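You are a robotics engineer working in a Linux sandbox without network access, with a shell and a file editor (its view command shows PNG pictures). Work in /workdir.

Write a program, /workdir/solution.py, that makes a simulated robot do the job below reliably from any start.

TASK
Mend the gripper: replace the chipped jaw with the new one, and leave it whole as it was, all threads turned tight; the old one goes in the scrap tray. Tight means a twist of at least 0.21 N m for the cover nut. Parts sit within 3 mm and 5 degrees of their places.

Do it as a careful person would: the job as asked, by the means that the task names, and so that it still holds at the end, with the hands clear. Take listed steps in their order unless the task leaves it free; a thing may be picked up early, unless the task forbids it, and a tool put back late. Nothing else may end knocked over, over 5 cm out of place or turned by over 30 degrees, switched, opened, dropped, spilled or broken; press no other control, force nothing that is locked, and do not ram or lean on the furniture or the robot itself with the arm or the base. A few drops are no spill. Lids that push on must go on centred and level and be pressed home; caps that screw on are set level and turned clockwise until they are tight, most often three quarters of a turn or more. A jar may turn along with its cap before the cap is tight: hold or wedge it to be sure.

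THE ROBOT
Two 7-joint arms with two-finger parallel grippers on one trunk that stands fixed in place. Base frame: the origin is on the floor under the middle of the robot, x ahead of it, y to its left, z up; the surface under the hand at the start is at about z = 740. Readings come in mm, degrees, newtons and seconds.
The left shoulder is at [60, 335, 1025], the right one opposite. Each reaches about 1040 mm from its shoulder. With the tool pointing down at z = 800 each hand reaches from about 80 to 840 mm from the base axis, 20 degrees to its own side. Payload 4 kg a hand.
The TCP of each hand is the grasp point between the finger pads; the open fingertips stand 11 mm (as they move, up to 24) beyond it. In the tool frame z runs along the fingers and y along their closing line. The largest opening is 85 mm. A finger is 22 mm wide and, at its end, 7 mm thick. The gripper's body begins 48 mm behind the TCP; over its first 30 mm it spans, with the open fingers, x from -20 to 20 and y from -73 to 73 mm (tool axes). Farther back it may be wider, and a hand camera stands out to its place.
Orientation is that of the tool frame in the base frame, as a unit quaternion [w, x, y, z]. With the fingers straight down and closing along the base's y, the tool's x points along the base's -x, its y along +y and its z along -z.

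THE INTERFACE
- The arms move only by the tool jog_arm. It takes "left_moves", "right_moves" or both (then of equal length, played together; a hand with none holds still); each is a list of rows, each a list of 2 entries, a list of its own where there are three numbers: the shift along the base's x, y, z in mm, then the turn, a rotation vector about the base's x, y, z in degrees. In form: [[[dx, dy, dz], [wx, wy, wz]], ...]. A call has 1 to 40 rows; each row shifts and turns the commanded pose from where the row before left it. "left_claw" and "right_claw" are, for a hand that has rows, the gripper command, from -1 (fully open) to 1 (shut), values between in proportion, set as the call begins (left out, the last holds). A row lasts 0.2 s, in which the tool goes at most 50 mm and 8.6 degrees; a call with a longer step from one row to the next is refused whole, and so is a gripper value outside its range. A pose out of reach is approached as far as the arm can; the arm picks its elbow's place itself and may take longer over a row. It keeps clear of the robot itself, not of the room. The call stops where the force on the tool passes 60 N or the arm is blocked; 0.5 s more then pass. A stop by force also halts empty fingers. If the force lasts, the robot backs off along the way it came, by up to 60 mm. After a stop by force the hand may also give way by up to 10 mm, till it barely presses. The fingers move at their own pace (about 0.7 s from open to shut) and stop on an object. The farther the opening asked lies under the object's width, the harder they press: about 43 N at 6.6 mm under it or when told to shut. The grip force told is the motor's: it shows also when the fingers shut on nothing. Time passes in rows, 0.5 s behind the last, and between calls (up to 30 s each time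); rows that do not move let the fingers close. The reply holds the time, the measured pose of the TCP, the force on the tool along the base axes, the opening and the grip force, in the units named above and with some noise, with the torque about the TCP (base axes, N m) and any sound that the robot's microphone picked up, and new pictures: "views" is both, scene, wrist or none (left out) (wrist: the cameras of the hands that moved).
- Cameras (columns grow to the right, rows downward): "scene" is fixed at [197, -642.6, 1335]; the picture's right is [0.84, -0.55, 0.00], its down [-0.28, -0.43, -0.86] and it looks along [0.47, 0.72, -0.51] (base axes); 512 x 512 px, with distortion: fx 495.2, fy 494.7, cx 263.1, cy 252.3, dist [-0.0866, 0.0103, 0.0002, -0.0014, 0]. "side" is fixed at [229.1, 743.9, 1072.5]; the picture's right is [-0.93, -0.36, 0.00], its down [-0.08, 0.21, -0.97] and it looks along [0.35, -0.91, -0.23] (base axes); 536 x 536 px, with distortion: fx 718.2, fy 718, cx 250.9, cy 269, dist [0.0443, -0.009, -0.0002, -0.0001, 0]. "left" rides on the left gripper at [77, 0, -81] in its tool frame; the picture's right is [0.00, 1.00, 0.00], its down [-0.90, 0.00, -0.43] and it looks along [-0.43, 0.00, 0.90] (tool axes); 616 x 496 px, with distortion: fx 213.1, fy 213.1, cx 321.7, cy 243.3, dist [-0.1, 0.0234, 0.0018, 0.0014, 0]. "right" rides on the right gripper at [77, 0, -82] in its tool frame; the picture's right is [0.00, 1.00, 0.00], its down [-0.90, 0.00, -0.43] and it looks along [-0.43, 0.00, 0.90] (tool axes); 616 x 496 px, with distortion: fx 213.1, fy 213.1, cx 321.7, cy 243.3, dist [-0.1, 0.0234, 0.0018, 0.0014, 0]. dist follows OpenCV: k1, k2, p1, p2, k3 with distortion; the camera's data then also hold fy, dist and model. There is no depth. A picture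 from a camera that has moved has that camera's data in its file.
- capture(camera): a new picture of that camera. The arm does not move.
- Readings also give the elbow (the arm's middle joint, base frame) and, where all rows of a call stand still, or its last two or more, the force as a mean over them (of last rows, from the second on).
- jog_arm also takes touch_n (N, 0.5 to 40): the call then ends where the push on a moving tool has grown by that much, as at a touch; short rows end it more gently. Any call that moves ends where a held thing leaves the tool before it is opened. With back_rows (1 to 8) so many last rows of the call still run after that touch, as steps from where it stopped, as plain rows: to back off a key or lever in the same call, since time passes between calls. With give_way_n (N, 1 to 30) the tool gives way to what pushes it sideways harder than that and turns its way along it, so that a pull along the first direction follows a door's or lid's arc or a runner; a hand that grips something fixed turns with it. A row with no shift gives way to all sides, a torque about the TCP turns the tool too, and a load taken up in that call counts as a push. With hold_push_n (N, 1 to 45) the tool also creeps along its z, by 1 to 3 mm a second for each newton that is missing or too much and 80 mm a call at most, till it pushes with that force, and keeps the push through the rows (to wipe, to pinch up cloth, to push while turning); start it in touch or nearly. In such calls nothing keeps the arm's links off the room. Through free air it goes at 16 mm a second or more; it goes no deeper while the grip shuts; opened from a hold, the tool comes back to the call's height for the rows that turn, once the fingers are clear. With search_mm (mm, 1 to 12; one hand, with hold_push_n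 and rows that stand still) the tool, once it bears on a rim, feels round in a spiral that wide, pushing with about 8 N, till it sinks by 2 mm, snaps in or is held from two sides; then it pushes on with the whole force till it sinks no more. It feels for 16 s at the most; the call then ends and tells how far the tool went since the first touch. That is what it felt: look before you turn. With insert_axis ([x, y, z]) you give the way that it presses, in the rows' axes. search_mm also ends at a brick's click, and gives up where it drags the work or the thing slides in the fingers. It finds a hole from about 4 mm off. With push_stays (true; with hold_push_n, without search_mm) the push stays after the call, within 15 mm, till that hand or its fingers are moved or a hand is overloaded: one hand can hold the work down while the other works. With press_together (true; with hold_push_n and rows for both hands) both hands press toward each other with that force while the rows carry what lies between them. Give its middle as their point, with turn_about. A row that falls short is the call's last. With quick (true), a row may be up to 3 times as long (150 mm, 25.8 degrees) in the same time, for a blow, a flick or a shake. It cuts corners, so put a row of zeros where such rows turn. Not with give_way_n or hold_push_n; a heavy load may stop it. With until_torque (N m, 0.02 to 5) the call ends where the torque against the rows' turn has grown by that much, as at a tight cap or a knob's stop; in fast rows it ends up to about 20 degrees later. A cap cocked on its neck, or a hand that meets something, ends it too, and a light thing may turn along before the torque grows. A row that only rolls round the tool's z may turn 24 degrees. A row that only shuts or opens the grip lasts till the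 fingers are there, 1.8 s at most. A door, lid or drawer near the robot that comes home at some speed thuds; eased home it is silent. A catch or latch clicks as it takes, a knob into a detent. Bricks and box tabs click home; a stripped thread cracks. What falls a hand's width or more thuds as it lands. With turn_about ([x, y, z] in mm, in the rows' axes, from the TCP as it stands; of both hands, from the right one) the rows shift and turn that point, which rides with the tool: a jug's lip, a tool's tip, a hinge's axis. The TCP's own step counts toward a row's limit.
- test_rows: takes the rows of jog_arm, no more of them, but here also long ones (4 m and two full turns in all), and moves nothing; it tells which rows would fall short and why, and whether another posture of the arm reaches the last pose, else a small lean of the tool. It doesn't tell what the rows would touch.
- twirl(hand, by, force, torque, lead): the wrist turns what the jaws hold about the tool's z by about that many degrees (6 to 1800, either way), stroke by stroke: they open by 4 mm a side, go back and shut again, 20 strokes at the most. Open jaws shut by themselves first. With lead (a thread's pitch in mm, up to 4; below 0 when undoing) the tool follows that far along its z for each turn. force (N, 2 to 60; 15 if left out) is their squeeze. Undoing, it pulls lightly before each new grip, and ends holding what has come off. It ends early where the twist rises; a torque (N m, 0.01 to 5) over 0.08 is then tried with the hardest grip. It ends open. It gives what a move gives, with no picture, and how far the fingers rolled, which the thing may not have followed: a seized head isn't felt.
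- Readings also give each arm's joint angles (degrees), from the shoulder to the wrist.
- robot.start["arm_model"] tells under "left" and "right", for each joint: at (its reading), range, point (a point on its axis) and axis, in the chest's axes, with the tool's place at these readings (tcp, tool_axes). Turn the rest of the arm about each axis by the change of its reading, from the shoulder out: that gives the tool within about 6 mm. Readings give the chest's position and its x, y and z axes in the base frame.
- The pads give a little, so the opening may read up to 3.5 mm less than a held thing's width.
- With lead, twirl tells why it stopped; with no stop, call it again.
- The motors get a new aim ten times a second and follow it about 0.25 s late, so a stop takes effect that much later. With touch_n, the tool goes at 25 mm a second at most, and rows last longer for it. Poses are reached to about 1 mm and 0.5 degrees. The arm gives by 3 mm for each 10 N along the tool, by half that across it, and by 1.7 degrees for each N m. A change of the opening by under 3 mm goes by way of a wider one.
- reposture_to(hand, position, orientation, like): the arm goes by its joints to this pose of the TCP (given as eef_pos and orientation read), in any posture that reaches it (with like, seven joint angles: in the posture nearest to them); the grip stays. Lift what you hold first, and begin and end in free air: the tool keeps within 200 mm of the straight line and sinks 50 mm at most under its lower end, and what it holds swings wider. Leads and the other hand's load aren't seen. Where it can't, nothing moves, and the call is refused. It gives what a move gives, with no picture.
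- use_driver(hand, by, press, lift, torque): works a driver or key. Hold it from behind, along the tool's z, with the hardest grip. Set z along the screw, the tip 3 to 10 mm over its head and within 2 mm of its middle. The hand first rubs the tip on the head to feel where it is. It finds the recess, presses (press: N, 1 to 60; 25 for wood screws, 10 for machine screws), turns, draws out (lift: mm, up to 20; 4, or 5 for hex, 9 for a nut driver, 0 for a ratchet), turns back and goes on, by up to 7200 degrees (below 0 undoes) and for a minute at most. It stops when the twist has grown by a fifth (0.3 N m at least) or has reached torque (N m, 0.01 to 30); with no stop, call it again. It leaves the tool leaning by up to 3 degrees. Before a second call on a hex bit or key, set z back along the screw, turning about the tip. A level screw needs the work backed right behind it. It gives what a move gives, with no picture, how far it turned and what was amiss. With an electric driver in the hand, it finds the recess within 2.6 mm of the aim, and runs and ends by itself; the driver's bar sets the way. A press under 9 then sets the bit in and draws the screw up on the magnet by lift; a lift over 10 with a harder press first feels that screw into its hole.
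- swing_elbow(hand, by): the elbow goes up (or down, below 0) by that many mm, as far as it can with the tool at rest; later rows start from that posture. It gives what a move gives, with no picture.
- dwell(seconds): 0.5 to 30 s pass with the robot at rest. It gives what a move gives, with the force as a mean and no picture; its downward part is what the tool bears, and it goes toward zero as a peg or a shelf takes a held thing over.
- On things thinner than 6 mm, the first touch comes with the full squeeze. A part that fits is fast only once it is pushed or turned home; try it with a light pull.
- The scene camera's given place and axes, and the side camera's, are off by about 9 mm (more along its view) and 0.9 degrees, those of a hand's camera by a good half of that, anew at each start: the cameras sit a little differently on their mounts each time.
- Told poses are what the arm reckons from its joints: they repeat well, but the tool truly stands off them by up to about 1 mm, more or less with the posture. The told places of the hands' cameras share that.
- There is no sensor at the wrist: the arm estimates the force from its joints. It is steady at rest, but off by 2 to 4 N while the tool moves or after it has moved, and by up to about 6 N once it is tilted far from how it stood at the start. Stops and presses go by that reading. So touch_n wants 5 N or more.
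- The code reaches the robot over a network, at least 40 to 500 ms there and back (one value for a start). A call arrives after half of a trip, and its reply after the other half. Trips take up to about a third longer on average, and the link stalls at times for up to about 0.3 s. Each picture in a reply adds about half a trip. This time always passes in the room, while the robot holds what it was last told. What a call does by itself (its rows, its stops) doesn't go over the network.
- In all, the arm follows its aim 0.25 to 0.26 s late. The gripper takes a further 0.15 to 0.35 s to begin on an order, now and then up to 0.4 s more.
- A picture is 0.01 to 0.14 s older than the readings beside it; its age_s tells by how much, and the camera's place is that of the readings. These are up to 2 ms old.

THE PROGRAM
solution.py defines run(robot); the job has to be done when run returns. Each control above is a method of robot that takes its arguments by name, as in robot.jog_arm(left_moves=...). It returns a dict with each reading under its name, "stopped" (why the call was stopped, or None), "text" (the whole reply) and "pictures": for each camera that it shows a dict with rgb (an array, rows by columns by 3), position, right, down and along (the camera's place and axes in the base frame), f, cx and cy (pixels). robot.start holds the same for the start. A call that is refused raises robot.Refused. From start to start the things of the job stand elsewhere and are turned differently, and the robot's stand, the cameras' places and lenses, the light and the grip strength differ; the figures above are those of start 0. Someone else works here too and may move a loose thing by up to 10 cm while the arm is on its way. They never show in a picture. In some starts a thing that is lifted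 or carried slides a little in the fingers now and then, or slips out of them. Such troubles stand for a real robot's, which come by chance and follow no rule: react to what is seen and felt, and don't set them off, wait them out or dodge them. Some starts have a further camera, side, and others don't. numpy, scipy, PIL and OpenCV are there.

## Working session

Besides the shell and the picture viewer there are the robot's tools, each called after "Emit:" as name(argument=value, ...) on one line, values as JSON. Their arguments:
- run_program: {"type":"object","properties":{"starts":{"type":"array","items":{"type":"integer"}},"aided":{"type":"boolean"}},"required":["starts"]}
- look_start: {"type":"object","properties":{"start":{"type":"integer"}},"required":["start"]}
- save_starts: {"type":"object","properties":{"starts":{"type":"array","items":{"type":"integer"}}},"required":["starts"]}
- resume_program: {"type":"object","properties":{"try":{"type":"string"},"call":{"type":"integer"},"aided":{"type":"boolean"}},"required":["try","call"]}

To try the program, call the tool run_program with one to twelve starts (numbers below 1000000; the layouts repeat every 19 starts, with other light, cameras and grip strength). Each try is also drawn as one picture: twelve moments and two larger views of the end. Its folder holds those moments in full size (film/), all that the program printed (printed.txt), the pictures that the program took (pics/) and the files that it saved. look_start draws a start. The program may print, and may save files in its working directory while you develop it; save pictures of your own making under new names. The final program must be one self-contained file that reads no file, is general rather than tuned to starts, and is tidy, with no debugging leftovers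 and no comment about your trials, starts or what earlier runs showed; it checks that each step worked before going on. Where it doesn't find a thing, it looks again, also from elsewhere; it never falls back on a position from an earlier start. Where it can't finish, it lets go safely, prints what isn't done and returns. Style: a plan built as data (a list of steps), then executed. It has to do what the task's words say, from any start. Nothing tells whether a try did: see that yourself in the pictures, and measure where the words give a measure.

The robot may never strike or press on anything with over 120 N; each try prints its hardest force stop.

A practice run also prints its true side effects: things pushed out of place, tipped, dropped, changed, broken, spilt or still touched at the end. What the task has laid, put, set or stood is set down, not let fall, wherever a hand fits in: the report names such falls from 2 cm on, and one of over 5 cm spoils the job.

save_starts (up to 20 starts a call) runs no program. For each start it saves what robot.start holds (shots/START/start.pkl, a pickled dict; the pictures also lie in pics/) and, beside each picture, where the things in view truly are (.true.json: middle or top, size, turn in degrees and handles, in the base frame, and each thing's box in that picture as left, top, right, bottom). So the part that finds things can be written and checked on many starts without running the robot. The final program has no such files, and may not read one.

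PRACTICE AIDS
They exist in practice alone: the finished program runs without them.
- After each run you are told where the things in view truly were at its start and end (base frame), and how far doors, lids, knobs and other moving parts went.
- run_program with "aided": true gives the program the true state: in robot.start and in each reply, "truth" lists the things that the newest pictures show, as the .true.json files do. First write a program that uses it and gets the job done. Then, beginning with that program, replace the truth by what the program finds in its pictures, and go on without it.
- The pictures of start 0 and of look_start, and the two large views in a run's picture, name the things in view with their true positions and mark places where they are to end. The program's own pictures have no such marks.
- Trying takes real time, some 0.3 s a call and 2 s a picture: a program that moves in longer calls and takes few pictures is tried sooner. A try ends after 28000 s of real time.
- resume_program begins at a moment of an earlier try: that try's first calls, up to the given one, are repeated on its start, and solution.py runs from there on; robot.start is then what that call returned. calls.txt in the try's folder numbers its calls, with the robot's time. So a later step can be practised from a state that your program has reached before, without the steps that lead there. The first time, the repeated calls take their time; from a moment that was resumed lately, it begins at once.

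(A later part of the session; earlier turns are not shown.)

```bash
cd /workdir && cat src/30_vision.py src/40_search.py
```

```text
# ---------------------------------------------------------------- pictures

# A pixel has the tint of the nearest of these colours, once the picture is balanced on the bench.
SWATCHES = {
    'green': [(120, 143, 131)],
    'dim green': [(68, 82, 75)],
    'black': [(16, 18, 17), (34, 36, 36)],
    'slate': [(45, 52, 72), (14, 24, 42), (98, 104, 124)],
    'grey': [(75, 75, 77), (135, 135, 137)],
    'white': [(215, 215, 215)],
    'blue': [(50, 115, 215), (15, 50, 115), (115, 175, 250)],
    'brass': [(200, 165, 50), (90, 70, 12), (250, 235, 130), (252, 252, 180), (62, 62, 22)],
    'orange': [(220, 110, 45), (130, 55, 12), (235, 160, 115)],
    'brown': [(56, 36, 20)],
    'red': [(200, 50, 45), (115, 20, 17), (215, 110, 108)],
}
# In per cent, the tints that each paint shows. Steel mirrors what is round it, or the lights.
LOOKS = {
    'bench': {'green': 85, 'dim green': 12},
    'housing': {'slate': 75, 'black': 10, 'grey': 10, 'dim green': 1, 'blue': 1},
    'fittings': {'slate': 40, 'black': 10, 'grey': 10, 'dim green': 10, 'blue': 10, 'brass': 15, 'white': 3},
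    'steel': {'green': 20, 'dim green': 25, 'slate': 20, 'grey': 20, 'white': 2, 'blue': 5, 'red': 8},
    'lit steel': {'grey': 45, 'white': 40, 'slate': 5, 'green': 3, 'dim green': 3},
    'blue': {'blue': 88, 'slate': 4, 'green': 4, 'dim green': 2},
    'brass': {'brass': 85, 'white': 5, 'dim green': 5},
    'orange': {'orange': 80, 'white': 6, 'grey': 6, 'brown': 4, 'red': 3},
    'brown': {'brown': 70, 'black': 10, 'grey': 5, 'slate': 5, 'orange': 3, 'red': 3},
    'red': {'red': 95},
    'paper': {'white': 45, 'grey': 20, 'slate': 20, 'blue': 8, 'brass': 3, 'black': 2, 'orange': 1},
    'hand': {'black': 80, 'grey': 10, 'green': 5},
}
PAINTS = list(LOOKS)
LIKELIHOOD = np.log([[look.get(tint, 0.5) for tint in SWATCHES] for look in LOOKS.values()])
STEEL, LIT_STEEL = PAINTS.index('steel'), PAINTS.index('lit steel')


def colour_code(rgb):
    red, green, blue = np.moveaxis(np.log(np.asarray(rgb, np.float32) + 8), -1, 0)
    return np.stack([red - green, blue - green, (red + green + blue) / 12], -1)


def tints_of(rgb):
    """For each pixel the index of its tint."""
    red, green, blue = np.moveaxis(rgb, -1, 0)
    bench = (green > 1.04 * red) & (green < 1.5 * red) & (green > 0.97 * blue) & (green > 60)
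    gain = SWATCHES['green'][0] / np.median(rgb[bench], 0) if bench.mean() > 0.02 else 1
    gain = 1 + (gain - 1) * np.clip((255 - rgb.max(2, keepdims=True)) / 30, 0, 1)
    swatches = colour_code([colour for colours in SWATCHES.values() for colour in colours])
    tints = np.array([i for i, colours in enumerate(SWATCHES.values()) for _ in colours])
    return tints[(2 * colour_code(rgb * gain) @ swatches.T - (swatches ** 2).sum(1)).argmax(-1)]


Match = namedtuple('Match', 'points pixels normals offsets clear weights')


class View:
    """A picture with its camera, and the hand's pose and opening when it was taken."""

    def __init__(self, picture, mount_error, tool, opening):
        self.told = np.eye(4)
        axes = np.array([picture[k] for k in ('right', 'down', 'along')], float).T
        self.told[:3, :3] = Rotation.from_matrix(axes).as_matrix()
        self.told[:3, 3] = picture['position']
        self.mount(mount_error)
        self.focal = np.array([picture['f'], picture.get('fy', picture['f'])], float)
        self.centre = np.array([picture['cx'], picture['cy']], float)
        self.lens = np.array(picture.get('dist', np.zeros(5)), float)
        self.rgb = cv2.GaussianBlur(np.asarray(picture['rgb'], np.float32), (0, 0), 0.6)
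        self.size = np.array(self.rgb.shape[1::-1])
        self.hand = [(finger_shape(round(opening)), tool)]

    def mount(self, error):
        self.pose = self.told @ error

    @property
    def eye(self):
        return self.pose[:3, 3]

    def project(self, points):
        local = (points - self.eye) @ self.pose[:3, :3]
        x, y = np.moveaxis(np.clip(local[..., :2] / np.maximum(local[..., 2:], 1), -3, 3), -1, 0)
        k1, k2, p1, p2, k3 = self.lens
        r2 = x * x + y * y
        radial = 1 + r2 * (k1 + r2 * (k2 + r2 * k3))
        bent = np.stack([x * radial + 2 * p1 * x * y + p2 * (r2 + 2 * x * x),
                         y * radial + 2 * p2 * x * y + p1 * (r2 + 2 * y * y)], -1)
        return bent * self.focal + self.centre

    def inside(self, pixels, border=4):
        return ((pixels > border) & (pixels < self.size - 1 - border)).all(-1)

    def rays(self):
        """Each pixel's direction in the camera's axes."""
        flat = (np.stack(np.meshgrid(*map(np.arange, self.size)), -1) - self.centre) / self.focal
        flat = cv2.undistortPoints(flat.reshape(-1, 1, 2), np.eye(3), self.lens).reshape(flat.shape)
        return normalised(np.dstack([flat, np.ones(flat.shape[:2])])).astype(np.float32)

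    def tints(self):
        return tints_of(self.rgb)

    def grain(self):
        """The edges near each pixel as a complex number: their clearness, and twice their normal's angle."""
        slope = (cv2.Sobel(self.rgb, -1, 1, 0) + 1j * cv2.Sobel(self.rgb, -1, 0, 1)) / 8
        grain = (slope ** 2).sum(2)
        grain /= abs(grain) + faint(self.rgb) ** 2
        return cv2.GaussianBlur(grain.real, (0, 0), 1) + 1j * cv2.GaussianBlur(grain.imag, (0, 0), 1)

    def window(self, points):
        """The slices of the picture that hold the points."""
        pixels = self.project(points)
        low = np.clip(pixels.min(0) - 3, 0, self.size).astype(int)
        high = np.clip(pixels.max(0) + 4, 0, self.size).astype(int)
        return slice(low[1], high[1]), slice(low[0], high[0])

    def shows_bench(self, points):
        pixels = self.project(points)
        columns, rows = np.moveaxis(np.clip(pixels, 0, self.size - 1).astype(int), -1, 0)
        return self.inside(pixels) & (LIKELIHOOD[PAINTS.index('bench'), self.tints[rows, columns]] > 0)

    def render(self, shape, pose):
        """The window that a shape shows in, and there its depth and the index of its paint."""
        box = self.window(apply(pose, shape.points))
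        rays = self.rays[box] @ (self.pose[:3, :3].T @ pose[:3, :3])
        depth, paint = np.full(rays.shape[:2], np.inf), np.zeros(rays.shape[:2], int)
        for solid in shape.solids:
            here, normals = solid.cast(apply(inverse(pose), self.eye), rays)
            nearer = here < depth
            depth[nearer], paint[nearer] = here[nearer], PAINTS.index(solid.paint)
            if solid.paint == 'steel':
                mirrored = rays - 2 * normals * (rays * normals).sum(-1, keepdims=True)
                paint[nearer & (mirrored @ pose[2, :3] > 0.1)] = LIT_STEEL
        return box, depth, paint

    def backdrop(self, things):
        """Depth and paint of each pixel, were there only the bench, the hand and these things."""
        depth = (BENCH_Z - 25 - self.eye[2]) / np.minimum(self.rays @ self.pose[2, :3], -1e-3)
        paint = np.zeros(depth.shape, int)
        for shape, pose in [*things, *self.hand]:
            box, here, its_paint = self.render(shape, pose)
            nearer = here < depth[box]
            depth[box][nearer], paint[box][nearer] = here[nearer], its_paint[nearer]
        return depth, paint

    def outline(self, shape, pose, others=()):
        """The visible edge points of a shape, their pixels and the edges' normals there."""
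        index = shape.visible(pose, self.eye, [*others, *self.hand])
        points = apply(pose, shape.points[index])
        pixels = self.project(points)
        run = self.project(points + shape.tangents[index] @ pose[:3, :3].T) - pixels
        scale = self.focal[0] / np.linalg.norm(points - self.eye, axis=1)
        keep = self.inside(pixels) & (np.linalg.norm(run, axis=1) > 0.25 * scale)
        return points[keep], pixels[keep], normalised(run[keep, ::-1] * (1, -1))

    def match_edges(self, shape, pose, others, reach):
        """For a shape's visible edge points: how far off the likeliest edge lies, within so many pixels."""
        points, pixels, normals = self.outline(shape, pose, others)
        if not len(points):
            return Match(points, pixels, normals, *np.zeros((3, 0)))
        steps = np.arange(-reach - 1, reach + 1.01, 0.5)
        spots = pixels[:, None] + steps[:, None] * normals[:, None]
        aside = normals[:, None, ::-1] * (1, -1)
        profile = sum(cv2.remap(self.rgb, (spots + k * aside).astype(np.float32), None,
                                cv2.INTER_CUBIC, borderMode=cv2.BORDER_REPLICATE)
                      for k in (-1, 0, 1)) / 3
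        slope = np.linalg.norm(profile[:, 2:] - profile[:, :-2], axis=2)
        before, here, after = slope[:, :-2], slope[:, 1:-1], slope[:, 2:]
        steps = steps[2:-2]
        clear = here ** 2 / (here ** 2 + faint(profile[:, 2:-2]) ** 2) * (here >= before) * (here > after)
        best = np.arange(len(pixels)), (clear * np.exp(-(steps / reach) ** 2)).argmax(1)
        bend = np.minimum(before[best] - 2 * here[best] + after[best], -1e-6)
        offsets = steps[best[1]] + np.clip(0.25 * (before[best] - after[best]) / bend, -0.25, 0.25)
        weights = clear[best] / (1 + (offsets / (0.45 * reach)) ** 2)
        return Match(points, pixels, normals, offsets, clear[best], weights)


def faint(rgb):
    """The slope, in levels to a pixel, of an edge that barely shows among these colours."""
    return 3 + 0.07 * rgb.mean(-1)


def edge_equations(view, match, pivot):
    """Weighted linear equations in the small shift and turn that lay matched points on their edges."""
    rates = np.stack([((view.project(match.points + 0.1 * axis) - match.pixels) * match.normals).sum(1) / 0.1
                      for axis in np.eye(3)], 1)
    rates = np.c_[rates, np.radians(np.cross(match.points - pivot, rates))]
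    return rates * match.weights[:, None], match.offsets * match.weights


def leeway(x=0.0, y=0.0, z=0.0, roll=0.0, pitch=0.0, yaw=0.0, axes=np.eye(4)):
    """By how much a pose may be off along and about some axes: rows of shift and turn in base axes."""
    return np.diag([x, y, z, roll, pitch, yaw]) @ np.kron(np.eye(2), axes[:3, :3].T)


def fit_pose(views, shape, pose, others, motions):
    """Refine a pose on the edges in the views, within a leeway."""
    total = np.zeros(6)
    for reach in (4, 3, 3, 2, 2, 1.5, 1.5):
        pivot = apply(pose, shape.middle)
        rates, offsets = map(np.concatenate, zip(*[
            edge_equations(view, view.match_edges(shape, pose, others, reach), pivot) for view in views]))
        rates = rates @ motions.T
        step = 1.2 * np.linalg.solve(rates.T @ rates + 2 * np.eye(6), rates.T @ offsets - 2 * total)
        total += step
        step = step @ motions
        pose = shift(*step[:3]) @ about(pivot, turn(*step[3:])) @ pose
    return pose


def edge_match(views, shape, pose, others=()):
    """The share of the shape's visible edge points that lie on edges in the views."""
    matches = [view.match_edges(shape, pose, others, 2) for view in views]
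    return sum(m.clear @ np.exp(-m.offsets ** 2) for m in matches) / (5 + sum(len(m.clear) for m in matches))


# ---------------------------------------------------------------- finding things

EDGE_WEIGHT = 12
DIRECTIONS = normalised(RANDOM.normal(size=(300, 3)))
Sketch = namedtuple('Sketch', 'points normals paints area tangents length in_view')


@functools.cache
def sketch_of(shape):
    """A few points on a shape's faces, then on its sharp edges, and which of them show from each direction."""
    area = sum(solid.hull.area for solid in shape.solids) / 300
    patches = [(point, normal, PAINTS.index(solid.paint)) for solid in shape.solids
               for point, normal in zip(*solid.patches(area)) if shape.distance(point + normal) > 0]
    points, normals, paints = map(np.array, zip(*patches))
    sharp = np.flatnonzero(shape.sharp)
    edges = sharp[::math.ceil(len(sharp) / 200)]
    points = np.vstack([points, shape.points[edges]])
    in_view = np.array([~shape.hides(points, shape.middle + (shape.radius + 180) * d) for d in DIRECTIONS])
    return Sketch(points, normals, paints, area, shape.tangents[edges],
                  shape.spacing * len(sharp) / len(edges), in_view)


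class Evidence:
    """What a view shows beyond the bench, the hand and the things whose places are known."""

    def __init__(self, view, others):
        self.view = view
        self.depth, paint = view.backdrop(others)
        self.known = LIKELIHOOD[paint, view.tints]

    def pixels_of(self, points):
        """The points' pixel indices, and the pixels to a mm there: 0 where they don't show."""
        pixels = self.view.project(points)
        inside = self.view.inside(pixels)
        pixels = np.where(inside[..., None], pixels + 0.5, 0).astype(int)
        index = pixels[..., 1], pixels[..., 0]
        distance = np.linalg.norm(points - self.view.eye, axis=-1)
        return index, inside * (distance < self.depth[index] + 4) * self.view.focal[0] / distance

    def votes(self, paints, points, size):
        """How well a patch of these paints, so many mm wide, would suit each point; and if it shows."""
        index, scale = self.pixels_of(points)
        best = LIKELIHOOD[[PAINTS.index(paint) for paint in paints]].max(0)
        gain = np.maximum(best[self.view.tints] - self.known - 1, 0)
        return cv2.GaussianBlur(gain, (0, 0), 0.3 * size)[index] * (scale > 0), scale > 0

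    def scores(self, shape, poses):
        """How much better the view is explained with the shape in each of many poses."""
        sketch, view = sketch_of(shape), self.view
        count = len(sketch.paints)
        turns, places = poses[:, :3, :3], poses[:, :3, 3]
        eyes = np.einsum('nj,njk->nk', view.eye - places, turns)
        index, scale = self.pixels_of(sketch.points @ turns.transpose(0, 2, 1) + places[:, None])
        scale *= sketch.in_view[((eyes - shape.middle) @ DIRECTIONS.T).argmax(1)]
        sights = normalised(eyes[:, None] - sketch.points)
        facing = np.maximum((sights[:, :count] * sketch.normals).sum(2), 0)
        faces, edges = tuple(i[:, :count] for i in index), tuple(i[:, count:] for i in index)
        mirrored = 2 * facing[..., None] * sketch.normals - sights[:, :count]
        lit = (sketch.paints == STEEL) & (np.einsum('nmj,nj->nm', mirrored, turns[:, 2]) > 0.1)
        gain = LIKELIHOOD[np.where(lit, LIT_STEEL, sketch.paints), view.tints[faces]] - self.known[faces]
        picture_axes = (view.pose[:3, 0] + 1j * view.pose[:3, 1]) @ turns
        normals = np.einsum('nmj,nj->nm', np.cross(sights[:, count:], sketch.tangents), picture_axes)
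        agreement = (view.grain[edges] * normals.conj() ** 2).real / (abs(normals) + 1e-6)
        return (sketch.area * (gain * facing * scale[:, :count] ** 2).sum(1)
                + EDGE_WEIGHT * sketch.length * (agreement * scale[:, count:]).sum(1))


def likely_spots(evidence, thing, near, span):
    """A few places, best first, where the views show a thing's paints and no known thing explains them."""
    points = np.mgrid[280:900:7, -620:480:7, 10:140:14].reshape(3, -1).T + BENCH_Z * UP
    away = np.linalg.norm(points[:, :2] - near[:2], axis=1)
    points, away = points[away < span], away[away < span]
    votes, shows = map(np.array, zip(*[e.votes(thing.marks, points, thing.patch) for e in evidence]))
    votes = (np.sqrt(votes).sum(0) / (shows.sum(0) + 0.5)) ** 2 * (1 - 0.5 * away / span)
    spots = []
    while len(spots) < 3 and votes.max() > 0.1:
        spots.append(points[votes.argmax()])
        votes[np.linalg.norm((points - spots[-1])[:, :2], axis=1) < thing.shape.radius + 15] = 0
    return spots


def climb(evidence, shape, poses, motions, trials=150):
    """Better the poses by ever smaller random steps, dropping the worst as they go; best first."""
    def scored(candidates):
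        sunk = BENCH_Z - 3 - (candidates[:, 2, :3] @ shape.corners.T).min(1) - candidates[:, 2, 3]
        candidates[:, 2, 3] += np.maximum(sunk, 0)
        return np.concatenate([sum(e.scores(shape, candidates[i:i + 100]) for e in evidence)
                               for i in range(0, len(candidates), 100)])

    poses = np.array(poses)
    scores = scored(poses)
    for size, keep in zip(np.geomspace(1, 0.08, 12), np.geomspace(trials / 5, 10, 12)):
        best = np.argsort(-scores)[:round(keep)]
        poses, scores = poses[best], scores[best]
        tried = np.repeat(poses, max(5, round(0.5 * trials / len(poses))), 0)
        steps = RANDOM.normal(size=(len(tried), 6)) * RANDOM.uniform(0.2, 1, (len(tried), 1)) * size @ motions
        middles = tried[:, :3, :3] @ shape.middle + tried[:, :3, 3] + steps[:, :3]
        tried[:, :3, :3] = Rotation.from_rotvec(steps[:, 3:], degrees=True).as_matrix() @ tried[:, :3, :3]
        tried[:, :3, 3] = middles - tried[:, :3, :3] @ shape.middle
        new_scores = scored(tried).reshape(len(poses), -1)
        better = new_scores.max(1) > scores
        poses[better] = tried.reshape(len(poses), -1, 4, 4)[better, new_scores.argmax(1)[better]]
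        scores = np.maximum(scores, new_scores.max(1))
    return poses[np.argsort(-scores)]


def best_fit(evidence, shape, poses, others, motions):
    """Fit each of some poses to the edges, and give the one that then explains the views best."""
    poses = np.array([fit_pose([e.view for e in evidence], shape, pose, others, motions) for pose in poses])
    return poses[sum(e.scores(shape, poses) for e in evidence).argmax()]


def search_pose(evidence, shape, spot, others, standing):
    """The pose near a spot in which a shape explains the views best: standing on the bench, or any."""
    count, wide = (600 if standing else 4000), shape.radius / 4
    poses = np.tile(np.eye(4), (count, 1, 1))
    poses[:, :3, :3] = Rotation.from_quat(RANDOM.normal(size=(count, 4))).as_matrix()
    poses[:600, :3, :3] = Rotation.from_rotvec(np.outer(np.arange(600), UP)).as_matrix()
    poses[:, :3, 3] = spot + RANDOM.normal(size=(count, 3)) * wide - poses[:, :3, :3] @ shape.middle
    if standing:
        poses[:, 2, 3] = BENCH_Z
    motions = leeway(wide, wide, 1, yaw=15) if standing else leeway(wide, wide, wide, 15, 15, 15)
    return best_fit(evidence, shape, climb(evidence, shape, poses, motions, 0.4 * count)[:6], others, motions)


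def likeness(views, shape, pose, others):
    """How well a shape in a pose agrees with the views, in edges and in tints, from 0 to 1."""
    suits = [np.zeros(20)]
    for view in views:
        box, depth, paint = view.render(shape, pose)
        shown = np.isfinite(depth)
        points = apply(view.pose, view.rays[box][shown] * depth[shown, None])
        hidden = np.zeros(len(points), bool)
        for other, where in [*others, *view.hand]:
            hidden |= other.hides(apply(inverse(where), points), apply(inverse(where), view.eye))
        suits.append(LIKELIHOOD[paint, view.tints[box]][shown][~hidden] > math.log(4.5))
    return edge_match(views, shape, pose, others) * np.concatenate(suits).mean() ** 2


def calibrate(views, shape, pose):
    """Fit how the hand camera sits on its mount, and a level shape's pose, to views from all round."""
    def poses_for(x):
        mount_error = shift(*x[:3]) @ turn(*x[3:6])
        for view in views:
            view.mount(mount_error)
        return mount_error, pose @ shift(*x[6:9]) @ turn(z=x[9])

    def misfit(x):
        where = poses_for(x)[1]
        return np.concatenate([
            (((view.project(apply(where @ inverse(start), m.points)) - m.pixels) * m.normals).sum(1) - m.offsets)
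            * m.weights for view, start, m in zip(views, starts, matches)])

    unknowns = np.zeros(10)
    starts = [climb([Evidence(view, ())], shape, [pose], leeway(10, 10, 10, yaw=5))[0] for view in views]
    for reach in (4, 6, 5, 5, 4, 4, 3, 3, 2, 2, 2, 1.5, 1.5):
        matches = [view.match_edges(shape, start, (), reach) for view, start in zip(views, starts)]
        unknowns = least_squares(misfit, unknowns).x
        starts = [poses_for(unknowns)[1]] * len(views)
    return poses_for(unknowns)
```

```bash
cd /workdir && cat src/50_arm.py src/60_bench.py
```

```text
# ---------------------------------------------------------------- the arm

UPPER_ARM, FOREARM, HAND_LENGTH = 421.0, 314.0, 310.0


class Arm:
    """One arm: its readings, the pose that it is commanded to, and its moves."""

    def __init__(self, robot, side):
        self.robot, self.side = robot, side
        self.mirror = 1 if side == 'right' else -1
        self.shoulder = np.array([60.0, -335.0 * self.mirror, 1025.0])
        self.mount_error = np.eye(4)
        self.readings = robot.start
        self.aim, self.moves_since_reset = self.pose, 1

    def reading(self, name):
        return self.readings[f'{self.side}_{name}']

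    @property
    def pose(self):
        w, x, y, z = self.reading('orientation')
        return shift(*self.reading('eef_pos')) @ turn(*Rotation.from_quat([x, y, z, w]).as_rotvec(degrees=True))

    @property
    def opening(self):
        return self.reading('grip_width')

    def bearing(self, position):
        """The direction of a point from the shoulder."""
        return math.degrees(math.atan2(*(position - self.shoulder)[1::-1]))

    def angles(self, pose, near_spin=0.0):
        """The tool's tilt from straight down, and its spin from the middle of the wrist's range."""
        tilt = swing(-UP, pose[:3, 2])
        spin = heading(turn(*-tilt) @ pose) - self.bearing(pose[:3, 3])
        return tilt, near_spin + wrapped(spin - near_spin)

    @property
    def spin(self):
        return self.angles(self.aim, self.mirror * self.reading('joint angles')[6])[1]

    def pointing(self, target, distance, spin, tilt=0.0):
        """The pose that points at a target from a distance, leaning back toward the shoulder."""
        return (shift(*target) @ turn(z=self.bearing(np.array(target))) @ turn(y=-tilt)
                @ shift(z=distance) @ turn(z=spin - 180) @ DOWN)

    def strain(self, poses):
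        """How awkward each pose is with the elbow up; infinite if it is out of reach."""
        axes = poses[..., :3, 2]
        to_wrist = poses[..., :3, 3] - HAND_LENGTH * axes - self.shoulder
        span, along = np.linalg.norm(to_wrist, axis=-1), normalised(to_wrist)
        run = (FOREARM ** 2 - UPPER_ARM ** 2 + span[..., None] ** 2) / (2 * span[..., None])
        drop = np.sqrt(np.maximum(FOREARM ** 2 - run ** 2, 0))
        forearm = normalised(run * along - drop * normalised(UP - along * along[..., 2:]))
        bend, roll, tilt = np.degrees(np.arccos(np.clip([
            (forearm * axes).sum(-1), (normalised(np.cross(axes, forearm)) * poses[..., :3, 1]).sum(-1),
            -axes[..., 2]], -1, 1)))
        possible = (span > 290) & (span < 722) & (bend > 15) & (bend < 112) & (roll < 155) & (tilt < 63)
        return np.where(possible, tilt / 10 + (roll / 110) ** 4 + np.maximum(span - 690, 0) / 8, np.inf)

    def path(self, goals, step, start=None):
        """Poses from the start through the goals, near enough for one row each, within the wrist's range."""
        pose, (tilt, spin) = (self.aim, self.angles(self.aim, self.spin)) if start is None else (start, self.angles(start))
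        poses = []
        for goal in goals:
            here = np.r_[pose[:3, 3], tilt, spin + self.bearing(pose[:3, 3])]
            pose, (tilt, spin) = goal, self.angles(goal)
            change = np.r_[pose[:3, 3], tilt, spin + self.bearing(pose[:3, 3])] - here
            count = math.ceil(max(1, np.linalg.norm(change[:3]) / step, (np.linalg.norm(change[3:6]) + abs(change[6])) / 8))
            for at in here + np.outer(np.arange(1, count + 1) / count, change):
                poses.append(shift(*at[:3]) @ turn(*at[3:6]) @ turn(z=at[6] - 180) @ DOWN)
        return poses

    def rows(self, poses):
        moves = [[(b - a)[:3, 3].tolist(), turn_between(a, b).tolist()] for a, b in zip([self.aim, *poses], poses)]
        return {f'{self.side}_moves': moves}

    def can_follow(self, goals):
        poses = self.path(goals, 45)
        poses = poses[::-math.ceil(len(poses) / 40)][::-1]
        try:
            return 'fall short' not in self.robot.test_rows(**self.rows(poses))['text']
        except self.robot.Refused:
            return False

    def jog(self, poses, opening=None, **options):
        """Run through the poses, a row each. Gives why the arm stopped, or None."""
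        if opening is not None:
            options[f'{self.side}_claw'] = float(np.clip(1 - 2 * opening / 85, -1, 1))
        for first in range(0, len(poses), 40):
            part = poses[first:first + 40]
            self.readings = self.robot.jog_arm(**self.rows(part), **options)
            self.aim = part[-1]
            stop = self.readings['stopped'] or ('out of reach' if 'out of reach' in self.readings['text'] else None)
            if stop or 'hold_push_n' in options:
                self.aim, self.moves_since_reset = self.pose, 0
                return stop
        return None

    def go(self, *goals, step=45, **options):
        """Move through free air, where the readings also tell how the commanded pose stands."""
        stop = self.jog([*self.path(goals, step), goals[-1]], **options)
        if stop:
            raise Setback(f'the arm stopped on its way ({stop})')
        self.moves_since_reset += 1
        share = 1 if gap(self.aim, self.pose)[0] > 2 else 1 / min(self.moves_since_reset, 5)
        self.aim = placed(turn(*share * turn_between(self.aim, self.pose)) @ self.aim,
                          (self.aim + share * (self.pose - self.aim))[:3, 3])

    def feel(self, goal, force, step=2.5):
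        """Move toward a pose until a touch. Gives why the arm stopped, or None."""
        return self.jog(self.path([goal], step), touch_n=force)

    def roll(self, angle, rise=0.0, **options):
        """Turn about the tool's axis, clockwise seen from behind it."""
        count = max(1, math.ceil(abs(angle) / 22))
        return self.jog([self.aim @ shift(z=-rise * i / count) @ turn(z=angle * i / count)
                         for i in range(1, count + 1)], **options)

    def set_opening(self, opening):
        self.jog([self.aim], opening)

    def twirl(self, **options):
        self.readings = self.robot.twirl(hand=self.side, **options)
        self.aim, self.moves_since_reset = self.pose, 0
        return self.readings['stopped'] or ''

    def look(self):
        picture = self.robot.capture(camera=self.side)['pictures'][self.side]
        return View(picture, self.mount_error, self.pose, self.opening)


# ---------------------------------------------------------------- knowing the bench

SURVEYS = [[(560, -330, 130), (580, -100, 130), (560, 130, 130)],
           [(520, 150, -90), (600, -60, 0), (620, -250, -120), (520, -450, 60)]]
CALIBRATION_VIEWS = [(135, 28), (135, 0), (45, 0), (-45, 28), (-45, 0), (-135, 0)]
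SEARCH_OFFSETS = [(0, 0, 0), (-110, 0, 0), (0, -150, 0), (0, 150, 0), (110, 0, 0)]
LIKE_ENOUGH = 0.27


class Bench:
    """Where the things are, how to look for them, and how the hand gets round them."""

    def __init__(self, arm):
        self.arm = arm
        self.where = {}
        self.views = []
        self.held, self.in_hand = None, None

    @property
    def z(self):
        return self.where['housing'][2, 3]

    def seat(self, name):
        return self.where['housing'] @ THINGS[name].seat

    def middle(self, name):
        return apply(self.where[name], THINGS[name].shape.middle)

    def others(self, *names):
        return [(THINGS[name].shape, pose) for name, pose in self.where.items() if name not in (*names, self.held)]

    def load(self):
        return [(THINGS[self.held].shape, self.arm.pose @ self.in_hand)] if self.held else []

    def room(self, tool, opening, *without):
        """The least distance from the hand, and what it holds, to the bench and the things on it."""
        pieces = [(finger_shape(round(opening)), tool), (WRIST, tool)]
        if self.held:
            pieces.append((THINGS[self.held].shape, tool @ self.in_hand))
        others = self.others(*without)
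        return min(min(clearance(shape, pose, others), lowest(shape, pose) - self.z) for shape, pose in pieces)

    def travel(self, goal, opening=None):
        """Go up, across as low as is safe, and down to a pose."""
        arm = self.arm
        widest = max(arm.opening, opening or 0)
        for z in np.arange(min(arm.aim[2, 3], goal[2, 3]), 1150, 10):
            ends = [at_height(pose, max(z, pose[2, 3])) for pose in (arm.aim, goal)]
            if all(self.room(pose, widest) > 13 for pose in arm.path(ends, 15, start=ends[0])):
                break
        if not self.held:
            return arm.go(*ends, goal, opening=opening)
        arm.go(ends[0], step=15)
        self.check_grip()
        arm.go(ends[1], step=30)
        self.check_grip()
        if ends[1][2, 3] > goal[2, 3] + 1:
            arm.go(goal, step=5, touch_n=8)
            self.check_grip()

    def holding(self):
        return self.arm.opening > 5 and self.arm.reading('grip_force') > 5

    def check_grip(self):
        if not self.holding():
            raise Setback(f'the {self.held} slipped out of the fingers')
        self.where[self.held] = self.arm.pose @ self.in_hand

    def look_at(self, target, spin, height, tilt=0):
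        """A view of a point from about the given height over the bench, leaning as far as the reach needs."""
        for angle, more in itertools.product(range(tilt, 60, 4), (0, 30, 60)):
            distance = (self.z + height + more - target[2]) / math.cos(math.radians(angle))
            pose = self.arm.pointing(target, max(distance, 60), spin, angle)
            if np.isfinite(self.arm.strain(pose)) and self.room(pose, 85) > 20:
                self.travel(pose, 85)
                return [self.arm.look()]
        return []

    def best_match(self, thing, views, others, near, span, standing):
        """The likeliest pose of a thing round a point, and its likeness."""
        evidence = [Evidence(view, others) for view in views]
        best = None, 0.0
        for spot in likely_spots(evidence, thing, near, span):
            pose = search_pose(evidence, thing.shape, spot, others, standing)
            best = max(best, (pose, likeness(views, thing.shape, pose, others)), key=lambda match: match[1])
            if best[1] > 1.5 * LIKE_ENOUGH:
                break
        return best

    def find_gripper(self):
        """Survey the bench, then measure the gripper and the hand camera's mounting from close by."""
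        arm, survey = self.arm, []
        for targets in SURVEYS:
            for x, y, spin in targets:
                arm.go(arm.pointing((x, y, BENCH_Z), 320, spin, 15), opening=85)
                survey.append(arm.look())
            pose, match = self.best_match(GRIPPER, survey, [], np.array([560, -100]), 600, standing=True)
            if match > LIKE_ENOUGH / 2:
                break
        else:
            raise Setback('the gripper is not to be seen')
        self.where = {name: pose @ seat for name, seat in AS_FOUND.items()}
        close = [view for spin, tilt in CALIBRATION_VIEWS for view in self.look_at(self.middle('cover'), spin, 168, tilt)]
        arm.mount_error, pose = calibrate(close, GRIPPER.shape, pose)
        evidence = [Evidence(view, [(HOUSING, pose), (COVER, pose @ AS_FOUND['cover'])]) for view in close]
        either_way = np.array([pose, pose @ turn(z=180)])
        chipped = sum(e.scores(CHIPPED_JAW, either_way @ AS_FOUND['chipped jaw'])
                      + e.scores(JAW, either_way @ AS_FOUND['good jaw']) for e in evidence)
        pose = either_way[chipped.argmax()]
        if likeness(close, GRIPPER.shape, pose, []) < 1.5 * LIKE_ENOUGH:
            raise Setback('the gripper could not be measured')
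        self.where = {name: pose @ seat for name, seat in AS_FOUND.items()}
        for view in survey:
            view.mount(arm.mount_error)
        for name in ('leaflet', 'tray', 'new jaw'):
            found, match = self.best_match(THINGS[name], survey, self.others(), pose[:3, 3], 700, standing=True)
            if match > LIKE_ENOUGH:
                self.where[name] = found
            elif name != 'leaflet':
                self.search(name, self.middle('housing'), 500)

    def settled(self, name, pose):
        """A measured pose, made level and set on the bench or the seat where it nearly is so."""
        thing = THINGS[name]
        middle, axis = apply(pose, thing.shape.middle), pose[:3, 2]
        level_now = math.radians(lean(axis)) * thing.shape.radius < 2
        if level_now:
            pose = about(middle, turn(*swing(axis, UP))) @ pose
            for z in [self.z] + ([self.seat(name)[2, 3]] if thing.grips else []):
                pose = at_height(pose, z) if abs(pose[2, 3] - z) < 2.2 else pose
        if thing.shape is NUT:
            across_it = self.where['housing'][:3, 1] if level_now else np.cross(UP, axis)
            x, y, _ = across_it @ pose[:3, :3]
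            pose = pose @ turn(z=math.degrees(math.atan2(-x, y)))
        return pose

    def recognise(self, name, views, guesses):
        """Tell whether the views show a thing near one of some poses, and note where."""
        shape, others = THINGS[name].shape, self.others(name)
        evidence = [Evidence(view, others) for view in views]
        pose = best_fit(evidence, shape, guesses, others, leeway(3, 3, 2, 3, 3, 5))
        if likeness(views, shape, pose, others) < 1.5 * LIKE_ENOUGH:
            return False
        self.where[name] = self.settled(name, pose)
        return True

    def search(self, name, near, span):
        """Look for a thing in any pose: round a point, then from farther off, then closely at what shows."""
        thing, others = THINGS[name], self.others(name)
        for offset in SEARCH_OFFSETS:
            views = [view for spin in (120, 0, -120) for view in self.look_at(near + offset, spin, 200)]
            for spot in likely_spots([Evidence(view, others) for view in views], thing, near + offset, span):
                self.views = views
                if np.linalg.norm((spot - near - offset)[:2]) > 50:
                    self.views = [view for spin in (-120, 0, 120) for view in self.look_at(spot, spin, 180)] or views
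                pose, match = self.best_match(thing, self.views, others, spot, 20, standing=not thing.grips)
                if match > LIKE_ENOUGH:
                    self.where[name] = self.settled(name, pose)
                    return
        raise Setback(f'the {name} is not to be seen')

    def locate(self, name, *guesses):
        """Measure where a thing is now: where it was last, at one of the guesses, or wherever it has got to."""
        near = self.middle(name)
        spins = (90, -90) if self.arm.spin > 0 else (-90, 90)
        self.views = [view for spin in spins for view in self.look_at(near, spin, 170)]
        if not (self.views and self.recognise(name, self.views, [self.where[name], *guesses])):
            self.search(name, near, 260)

    def realign(self, name, view):
        """Measure the housing or the tray from right over it; gives the motion from where it was thought to be."""
        shape, before, others = THINGS[name].shape, self.where[name], self.others(name) + self.load()
        pose = before
        if name == 'tray':
            pose = climb([Evidence(view, others)], shape, [pose], leeway(50, 50, yaw=15), 400)[0]
        pose = fit_pose([view], shape, pose, others, leeway(3, 3, yaw=2))
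        if likeness([view], shape, pose, others) < LIKE_ENOUGH / 2:
            raise Setback(f'the {name} is no longer where it was')
        for other in self.where:
            if other == name or np.linalg.norm((self.where[other] - before)[:2, 3]) < 60:
                self.where[other] = pose @ inverse(before) @ self.where[other]
        return pose @ inverse(before)

    def free_spots(self, name):
        """Spots that the last views show bare and that suit a part, each with a cost; the best first."""
        radius = np.linalg.norm(THINGS[name].shape.corners[:, :2], axis=1).max() + 30
        centre = self.where['housing'][:3, 3]
        spots = centre + np.mgrid[-300:41:20, -340:341:20, 0:1].reshape(3, -1).T
        probes = spots[:, None] + level([(0, 0), *circle(radius / 2, sides=8), *circle(radius - 10, sides=16)], 0)
        bare = np.any([view.shows_bench(probes) for view in self.views], 0).all(1)
        costs = np.linalg.norm(spots - centre, axis=1) / 100 + np.linalg.norm(spots - self.middle(name), axis=1) / 50
        for other in self.where.keys() - {name}:
            shape, lane = THINGS[other].shape, (self.middle(other) - centre) * (1, 1, 0)
            bare &= shape.distance(apply(inverse(self.where[other]), spots + 5 * UP)) > radius
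            if other != 'leaflet':
                along = np.clip((spots - centre) @ lane / (lane @ lane + 1), 0, 1)
                off_lane = np.linalg.norm(spots - centre - np.outer(along, lane), axis=1)
                costs += np.maximum(radius + 25 - off_lane, 0) / 25
        return [(costs[i], spots[i]) for i in np.argsort(costs) if bare[i]]
```

```bash
cd /workdir && cat src/70_job.py
```

```text
# ---------------------------------------------------------------- handling the parts

SLACK = 8               # how much wider than a part the fingers open
STANDOFF = 42           # from how far back the hand closes in on a part
THREAD_LENGTH, PITCH = 6.0, 1.0
STROKE = 230            # how far the wrist turns a nut in one go
TIGHT_TORQUE = 0.42     # N m
ROUNDS = 14             # how often a step is tried
Way = namedtuple('Way', 'grip goal place')


def resting(shape, orientation, spot):
    """The pose in which a shape so turned rests with its middle over a spot."""
    x, y, _ = apply(orientation, shape.middle)
    return shift(*(spot - (x, y, lowest(shape, orientation)))) @ orientation


class Fitter:
    """Moves the gripper's parts with the right hand."""

    def __init__(self, robot):
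        self.arm, self.idle_arm = Arm(robot, 'right'), Arm(robot, 'left')
        self.bench = Bench(self.arm)
        self.troubles = Setback, robot.Refused
        self.tight, self.taken_from = set(), {}

    def park_idle_arm(self):
        self.idle_arm.go(self.idle_arm.pointing((380, 500, 1100), 0, np.clip(self.idle_arm.spin, -130, 130)))
        return True

    def survey(self):
        self.bench.find_gripper()
        return True

    def on_stud(self, name):
        """Tell whether a part is a nut that sits on its stud."""
        pose = self.bench.where[name]
        if THINGS[name].shape is NUT and lean(pose[:3, 2]) < 10:
            x, y, z = (pose - self.bench.seat(name))[:3, 3]
            return math.hypot(x, y) < 3 and abs(z) < THREAD_LENGTH + 2
        return False

    def is_at(self, name, place):
        thing, pose = THINGS[name], self.bench.where[name]
        if place == 'seat':
            gaps = [gap(pose, self.bench.seat(name) @ turn(z=angle)) for angle in thing.turns]
            return any(mm < 2.3 and degrees < 4 for mm, degrees in gaps)
        if place == 'tray':
            x, y, z = apply(inverse(self.bench.where['tray']) @ pose, thing.shape.corners).T
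            return abs(x).max() < 74 and abs(y).max() < 59 and z.min() < 8
        return lean(pose[:3, 2]) < 1 and abs(pose[2, 3] - self.bench.z) < 1

    def goals(self, name, place):
        """The poses that would do for a part at a place, each with a cost."""
        thing, bench = THINGS[name], self.bench
        now = placed(bench.where[name], ZERO)
        if place == 'seat':
            rise = THREAD_LENGTH if thing.shape is NUT else 0
            play = -0.6 if thing.shape is JAW else 0
            return [(0.0, bench.seat(name) @ shift(play, 0, rise) @ turn(z=angle)) for angle in thing.turns]
        if place == 'tray':
            spots = [(math.hypot(x, y) / 20, apply(bench.where['tray'], (x, y, 4)))
                     for x in (-24, 0, 24) for y in (-12, 0, 12)]
        else:
            spots = bench.free_spots(name)
            spots = spots[:3] + spots[3::len(spots) // 8 + 1]
        rests = {'bench': [np.eye(4)], 'tray': [np.eye(4), *thing.lying], 'side': thing.lying, 'open': [now]}[place]
        return [(cost + lean(rest[:3, 2]) / 30, resting(thing.shape, turn(z=heading(now) + angle) @ rest, spot))
                for cost, spot in spots for rest in rests for angle in ALL_ROUND]

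    def choose_way(self, name, place):
        """The best grip and goal for a part: at the place, else one that gets it nearer to standing up."""
        arm, bench, thing = self.arm, self.bench, THINGS[name]
        pose = bench.where[name]
        tilt = lean(pose[:3, 2])

        def room_at(tool, grip):
            return min(bench.room(tool @ shift(z=-back), grip.width + SLACK) for back in (0, 15, STANDOFF))

        stages = [place] if tilt < 1 or place != 'seat' else []
        for stage in [*stages, 'bench', *(['side'] if tilt > 100 else []), 'open']:
            grips = rough_grips(thing.shape, pose) if stage == 'open' else thing.grips
            if self.on_stud(name) or (thing.shape is NUT and stage == 'seat'):
                grips = [grip for grip in grips if lean(-grip.pose[:3, 2]) < 1]
            goals = self.goals(name, stage)
            if not (goals and grips):
                continue
            holds = np.array([grip.pose for grip in grips])
            costs = np.array([cost + gap(pose, goal)[1] / 90 + arm.strain(goal @ holds) for cost, goal in goals])
            costs += arm.strain(pose @ holds) + [grip.cost for grip in grips]
            room_to_pick = functools.cache(lambda i: room_at(pose @ grips[i].pose, grips[i]))
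            order = np.argsort(costs, axis=None)[:np.isfinite(costs).sum()]
            for margin in (2.0, 0.3):
                ways = (Way(grips[i], goals[j][1], stage)
                        for j, i in zip(*np.unravel_index(order, costs.shape)) if room_to_pick(i) > margin)
                for way in itertools.islice(ways, 60):
                    start, end = pose @ way.grip.pose, way.goal @ way.grip.pose
                    top = max(start[2, 3], end[2, 3]) + (75 if thing.shape is not NUT else 30)
                    if (bench.room(end, way.grip.width + SLACK, name) > 0.3 and arm.can_follow(
                            [start @ shift(z=-STANDOFF), start, at_height(start, top), at_height(end, top), end])):
                        return way
        raise Setback(f'the hand finds no way to take the {name}')

    def close_on(self, name, width):
        self.arm.set_opening(0)
        if not self.bench.holding() or abs(self.arm.opening - width) > 3.5:
            raise Setback(f'the fingers did not get hold of the {name}')

    def pick(self, name, way):
        """Take a last look at a part, grip it, free it and lift it."""
        arm, bench, shape, grip = self.arm, self.bench, THINGS[name].shape, way.grip
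        pose, others = bench.where[name], bench.others(name)
        bench.travel(pose @ grip.pose @ shift(z=-STANDOFF), grip.width + SLACK)
        view = arm.look()
        if lean(pose[:3, 2]) < 1:
            pose = fit_pose([view], shape, pose, others, leeway(2, 2, yaw=3))
        else:
            pose = fit_pose([view, view, *bench.views], shape, pose, others, leeway(2, 2, 2, 4, 4, 4))
        if likeness([view], shape, pose, others) < LIKE_ENOUGH / 2:
            raise Setback(f'the {name} is no longer where it was')
        bench.where[name] = self.taken_from[name] = pose
        arm.go(pose @ grip.pose @ shift(z=-STANDOFF + 10), pose @ grip.pose, step=5, touch_n=10)
        if self.on_stud(name):
            self.unscrew(name, grip)
        elif way.place == 'open':
            arm.set_opening(0)
        else:
            self.close_on(name, grip.width)
        bench.held, bench.in_hand = name, inverse(grip.pose)
        self.lift_out()

    def lift_out(self):
        arm, bench = self.arm, self.bench
        bench.check_grip()
        arm.go(shift(z=self.way_out(bench.held, bench.where[bench.held], 14)) @ arm.aim, step=5, touch_n=20)
        self.check_hold(arm.look())

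    def way_out(self, name, pose, margin):
        """How far a part must rise from a pose to be clear of everything by a margin."""
        shape, others = THINGS[name].shape, self.bench.others(name)
        return next(rise for rise in range(14, 400, 2) if clearance(shape, shift(z=rise) @ pose, others) > margin)

    def check_hold(self, view):
        """Measure how the held part sits in the fingers, as it may have slid down or swung."""
        bench, tool = self.bench, self.arm.pose
        bench.check_grip()
        shape, pose, others = THINGS[bench.held].shape, tool @ bench.in_hand, bench.others()
        evidence = [Evidence(view, others)]
        slid = climb(evidence, shape, [pose], leeway(z=5) + leeway(pitch=6, axes=tool))[0]
        bench.in_hand = inverse(tool) @ best_fit(evidence, shape, [pose, slid], others,
                                                 leeway(0.3, 0.5, 0.5, 0.5, 2, 1, axes=tool))

    def put(self, name, goal, place):
        """Carry the held part to a goal, feel it down onto it and let go."""
        arm, bench = self.arm, self.bench
        hover = shift(z=self.way_out(name, goal, 5))
        bench.travel(hover @ goal @ inverse(bench.in_hand))
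        for _ in range(4):
            view = arm.look()
            self.check_hold(view)
            if place in ('seat', 'tray'):
                goal = bench.realign('housing' if place == 'seat' else 'tray', view) @ goal
            over_it = hover @ goal @ inverse(bench.in_hand)
            arm.go(over_it, step=10)
            if self.lower(name, goal, snug=place == 'seat'):
                break
            arm.go(at_height(arm.aim, over_it[2, 3]), step=5, touch_n=20)
        else:
            raise Setback(f'the {name} does not go down into its place')
        if THINGS[name].shape is NUT and place == 'seat':
            self.screw_on(name)
        else:
            self.let_go()

    def lower(self, name, goal, snug):
        """Lower the held part until it bears, feeling for the way in if the fit is snug. Tell if it is down."""
        arm, bench = self.arm, self.bench

        def height():
            bench.check_grip()
            return lowest(THINGS[name].shape, bench.where[name]) - lowest(THINGS[name].shape, goal)

        bench.check_grip()
        arm.feel(shift(z=-6) @ goal @ inverse(bench.in_hand), 6)
        if not snug:
            return height() < 14
        before = math.inf
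        while 1.3 < height() < before - 2:
            before = height()
            arm.jog([arm.aim] * 3, hold_push_n=10, search_mm=3, insert_axis=[0, 0, -1])
        if height() > 1.3:
            self.check_hold(arm.look())
        return height() < 1.8

    def let_go(self):
        arm, bench = self.arm, self.bench
        bench.held = None
        if bench.holding():
            arm.set_opening(max(arm.opening + SLACK, 30))
        arm.jog(arm.path([arm.aim @ shift(z=-STANDOFF)], 12))

    def is_on_thread(self):
        """Pull lightly at the nut in the fingers."""
        start = self.arm.pose
        self.arm.feel(shift(z=5) @ self.arm.aim, 8, step=2)
        return self.arm.pose[2, 3] - start[2, 3] < 2.5

    def regrip_nut(self, name, position, spin, width):
        arm = self.arm
        arm.set_opening(width + SLACK)
        arm.roll(arm.spin - spin)
        arm.go(arm.pointing(position, 0, spin), step=5)
        self.close_on(name, width)

    def unscrew(self, name, grip):
        self.tight.discard(name)
        position = (self.bench.where[name] @ grip.pose)[:3, 3]
        highest = (self.bench.seat(name) @ grip.pose)[2, 3] + THREAD_LENGTH
        for _ in range(16):
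            self.regrip_nut(name, position, -STROKE / 2, grip.width)
            self.arm.roll(-STROKE, rise=2)
            if not self.is_on_thread():
                return
            position[2] = min(position[2] + PITCH * STROKE / 360, highest)
        raise Setback(f'the {name} does not come off its stud')

    def screw_on(self, name):
        """Turn the nut that the hand holds on its stud clockwise until it is tight."""
        arm, bench, grip = self.arm, self.bench, NUT_GRIPS[0]
        seated = apply(bench.seat(name), (0, 0, 31.5))
        bench.held = None
        arm.roll(arm.spin + STROKE / 2, until_torque=0.35)
        for stroke in range(16):
            left = max(THREAD_LENGTH - 0.5 - stroke * PITCH * STROKE / 360, 0)
            self.regrip_nut(name, seated + left * UP, STROKE / 2, grip.width)
            if arm.roll(STROKE, rise=-PITCH * STROKE / 360, until_torque=0.35):
                break
        arm.set_opening(grip.width + SLACK)
        arm.go(arm.pointing(seated, 0, 45), step=5)
        tight = any('torque asked for' in arm.twirl(by=180, force=40, torque=TIGHT_TORQUE, lead=PITCH) for _ in range(3))
        bench.where[name] = bench.seat(name)
        arm.go(arm.aim @ shift(z=-STANDOFF), step=12, opening=grip.width + SLACK)
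        if not tight:
            raise Setback(f'the {name} does not get tight')
        self.tight.add(name)

    def free_hand(self):
        """After a setback: put back what is still held, or else set it down where it is, and back away."""
        arm, bench, name = self.arm, self.bench, self.bench.held
        if name and gap(arm.pose @ bench.in_hand, self.taken_from[name])[0] > 10:
            with contextlib.suppress(*self.troubles):
                self.lift_out()
                return self.put(name, self.taken_from[name], 'bench')
        if name and bench.holding():
            arm.feel(at_height(arm.aim, bench.z), 6)
        self.let_go()

    def bring(self, name, place):
        """Look whether a part is at a place. If it is not, take it there, or at least stand it up."""
        bench = self.bench
        if place == 'tray':
            bench.locate('tray')
        bench.locate(name, self.taken_from.get(name, bench.where[name]))
        needs_turning = THINGS[name].shape is NUT and place == 'seat' and name not in self.tight
        if self.is_at(name, place) and not needs_turning:
            return True
        way = self.choose_way(name, place)
        self.pick(name, way)
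        self.put(name, way.goal, way.place)
        return False

    def withdraw(self):
        self.bench.travel(self.arm.pointing((450, -300, 1050), 0, 0), 85)
        return True

    def carry_out(self, step):
        """Repeat a step's action until it finds its work done; tell whether it did."""
        for _ in range(ROUNDS):
            try:
                if step.action(self, *step.arguments):
                    return True
            except self.troubles as trouble:
                print(f'Setback: {trouble}.')
                self.free_hand()
        return False


# ---------------------------------------------------------------- the plan

Step = namedtuple('Step', 'title action arguments', defaults=((),))
PLAN = [
    Step('move the left hand out of the way', Fitter.park_idle_arm),
    Step('find the gripper, the new jaw and the scrap tray', Fitter.survey),
    Step('unscrew the first cover nut', Fitter.bring, ('first nut', 'bench')),
    Step('unscrew the second cover nut', Fitter.bring, ('second nut', 'bench')),
    Step('lift off the cover', Fitter.bring, ('cover', 'bench')),
    Step('take out the drive wedge', Fitter.bring, ('wedge', 'bench')),
    Step('put the chipped jaw in the scrap tray', Fitter.bring, ('chipped jaw', 'tray')),
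    Step('set in the new jaw', Fitter.bring, ('new jaw', 'seat')),
    Step('see that the good jaw is in its place', Fitter.bring, ('good jaw', 'seat')),
    Step('put back the drive wedge', Fitter.bring, ('wedge', 'seat')),
    Step('put back the cover', Fitter.bring, ('cover', 'seat')),
    Step('screw the second cover nut tight', Fitter.bring, ('second nut', 'seat')),
    Step('screw the first cover nut tight', Fitter.bring, ('first nut', 'seat')),
    Step('take the hand away', Fitter.withdraw),
]


def run(robot):
    fitter = Fitter(robot)
    for number, step in enumerate(PLAN):
        if not fitter.carry_out(step):
            print('Not done:', '; '.join(later.title for later in PLAN[number:]))
            return
    print('The gripper is mended.')
```

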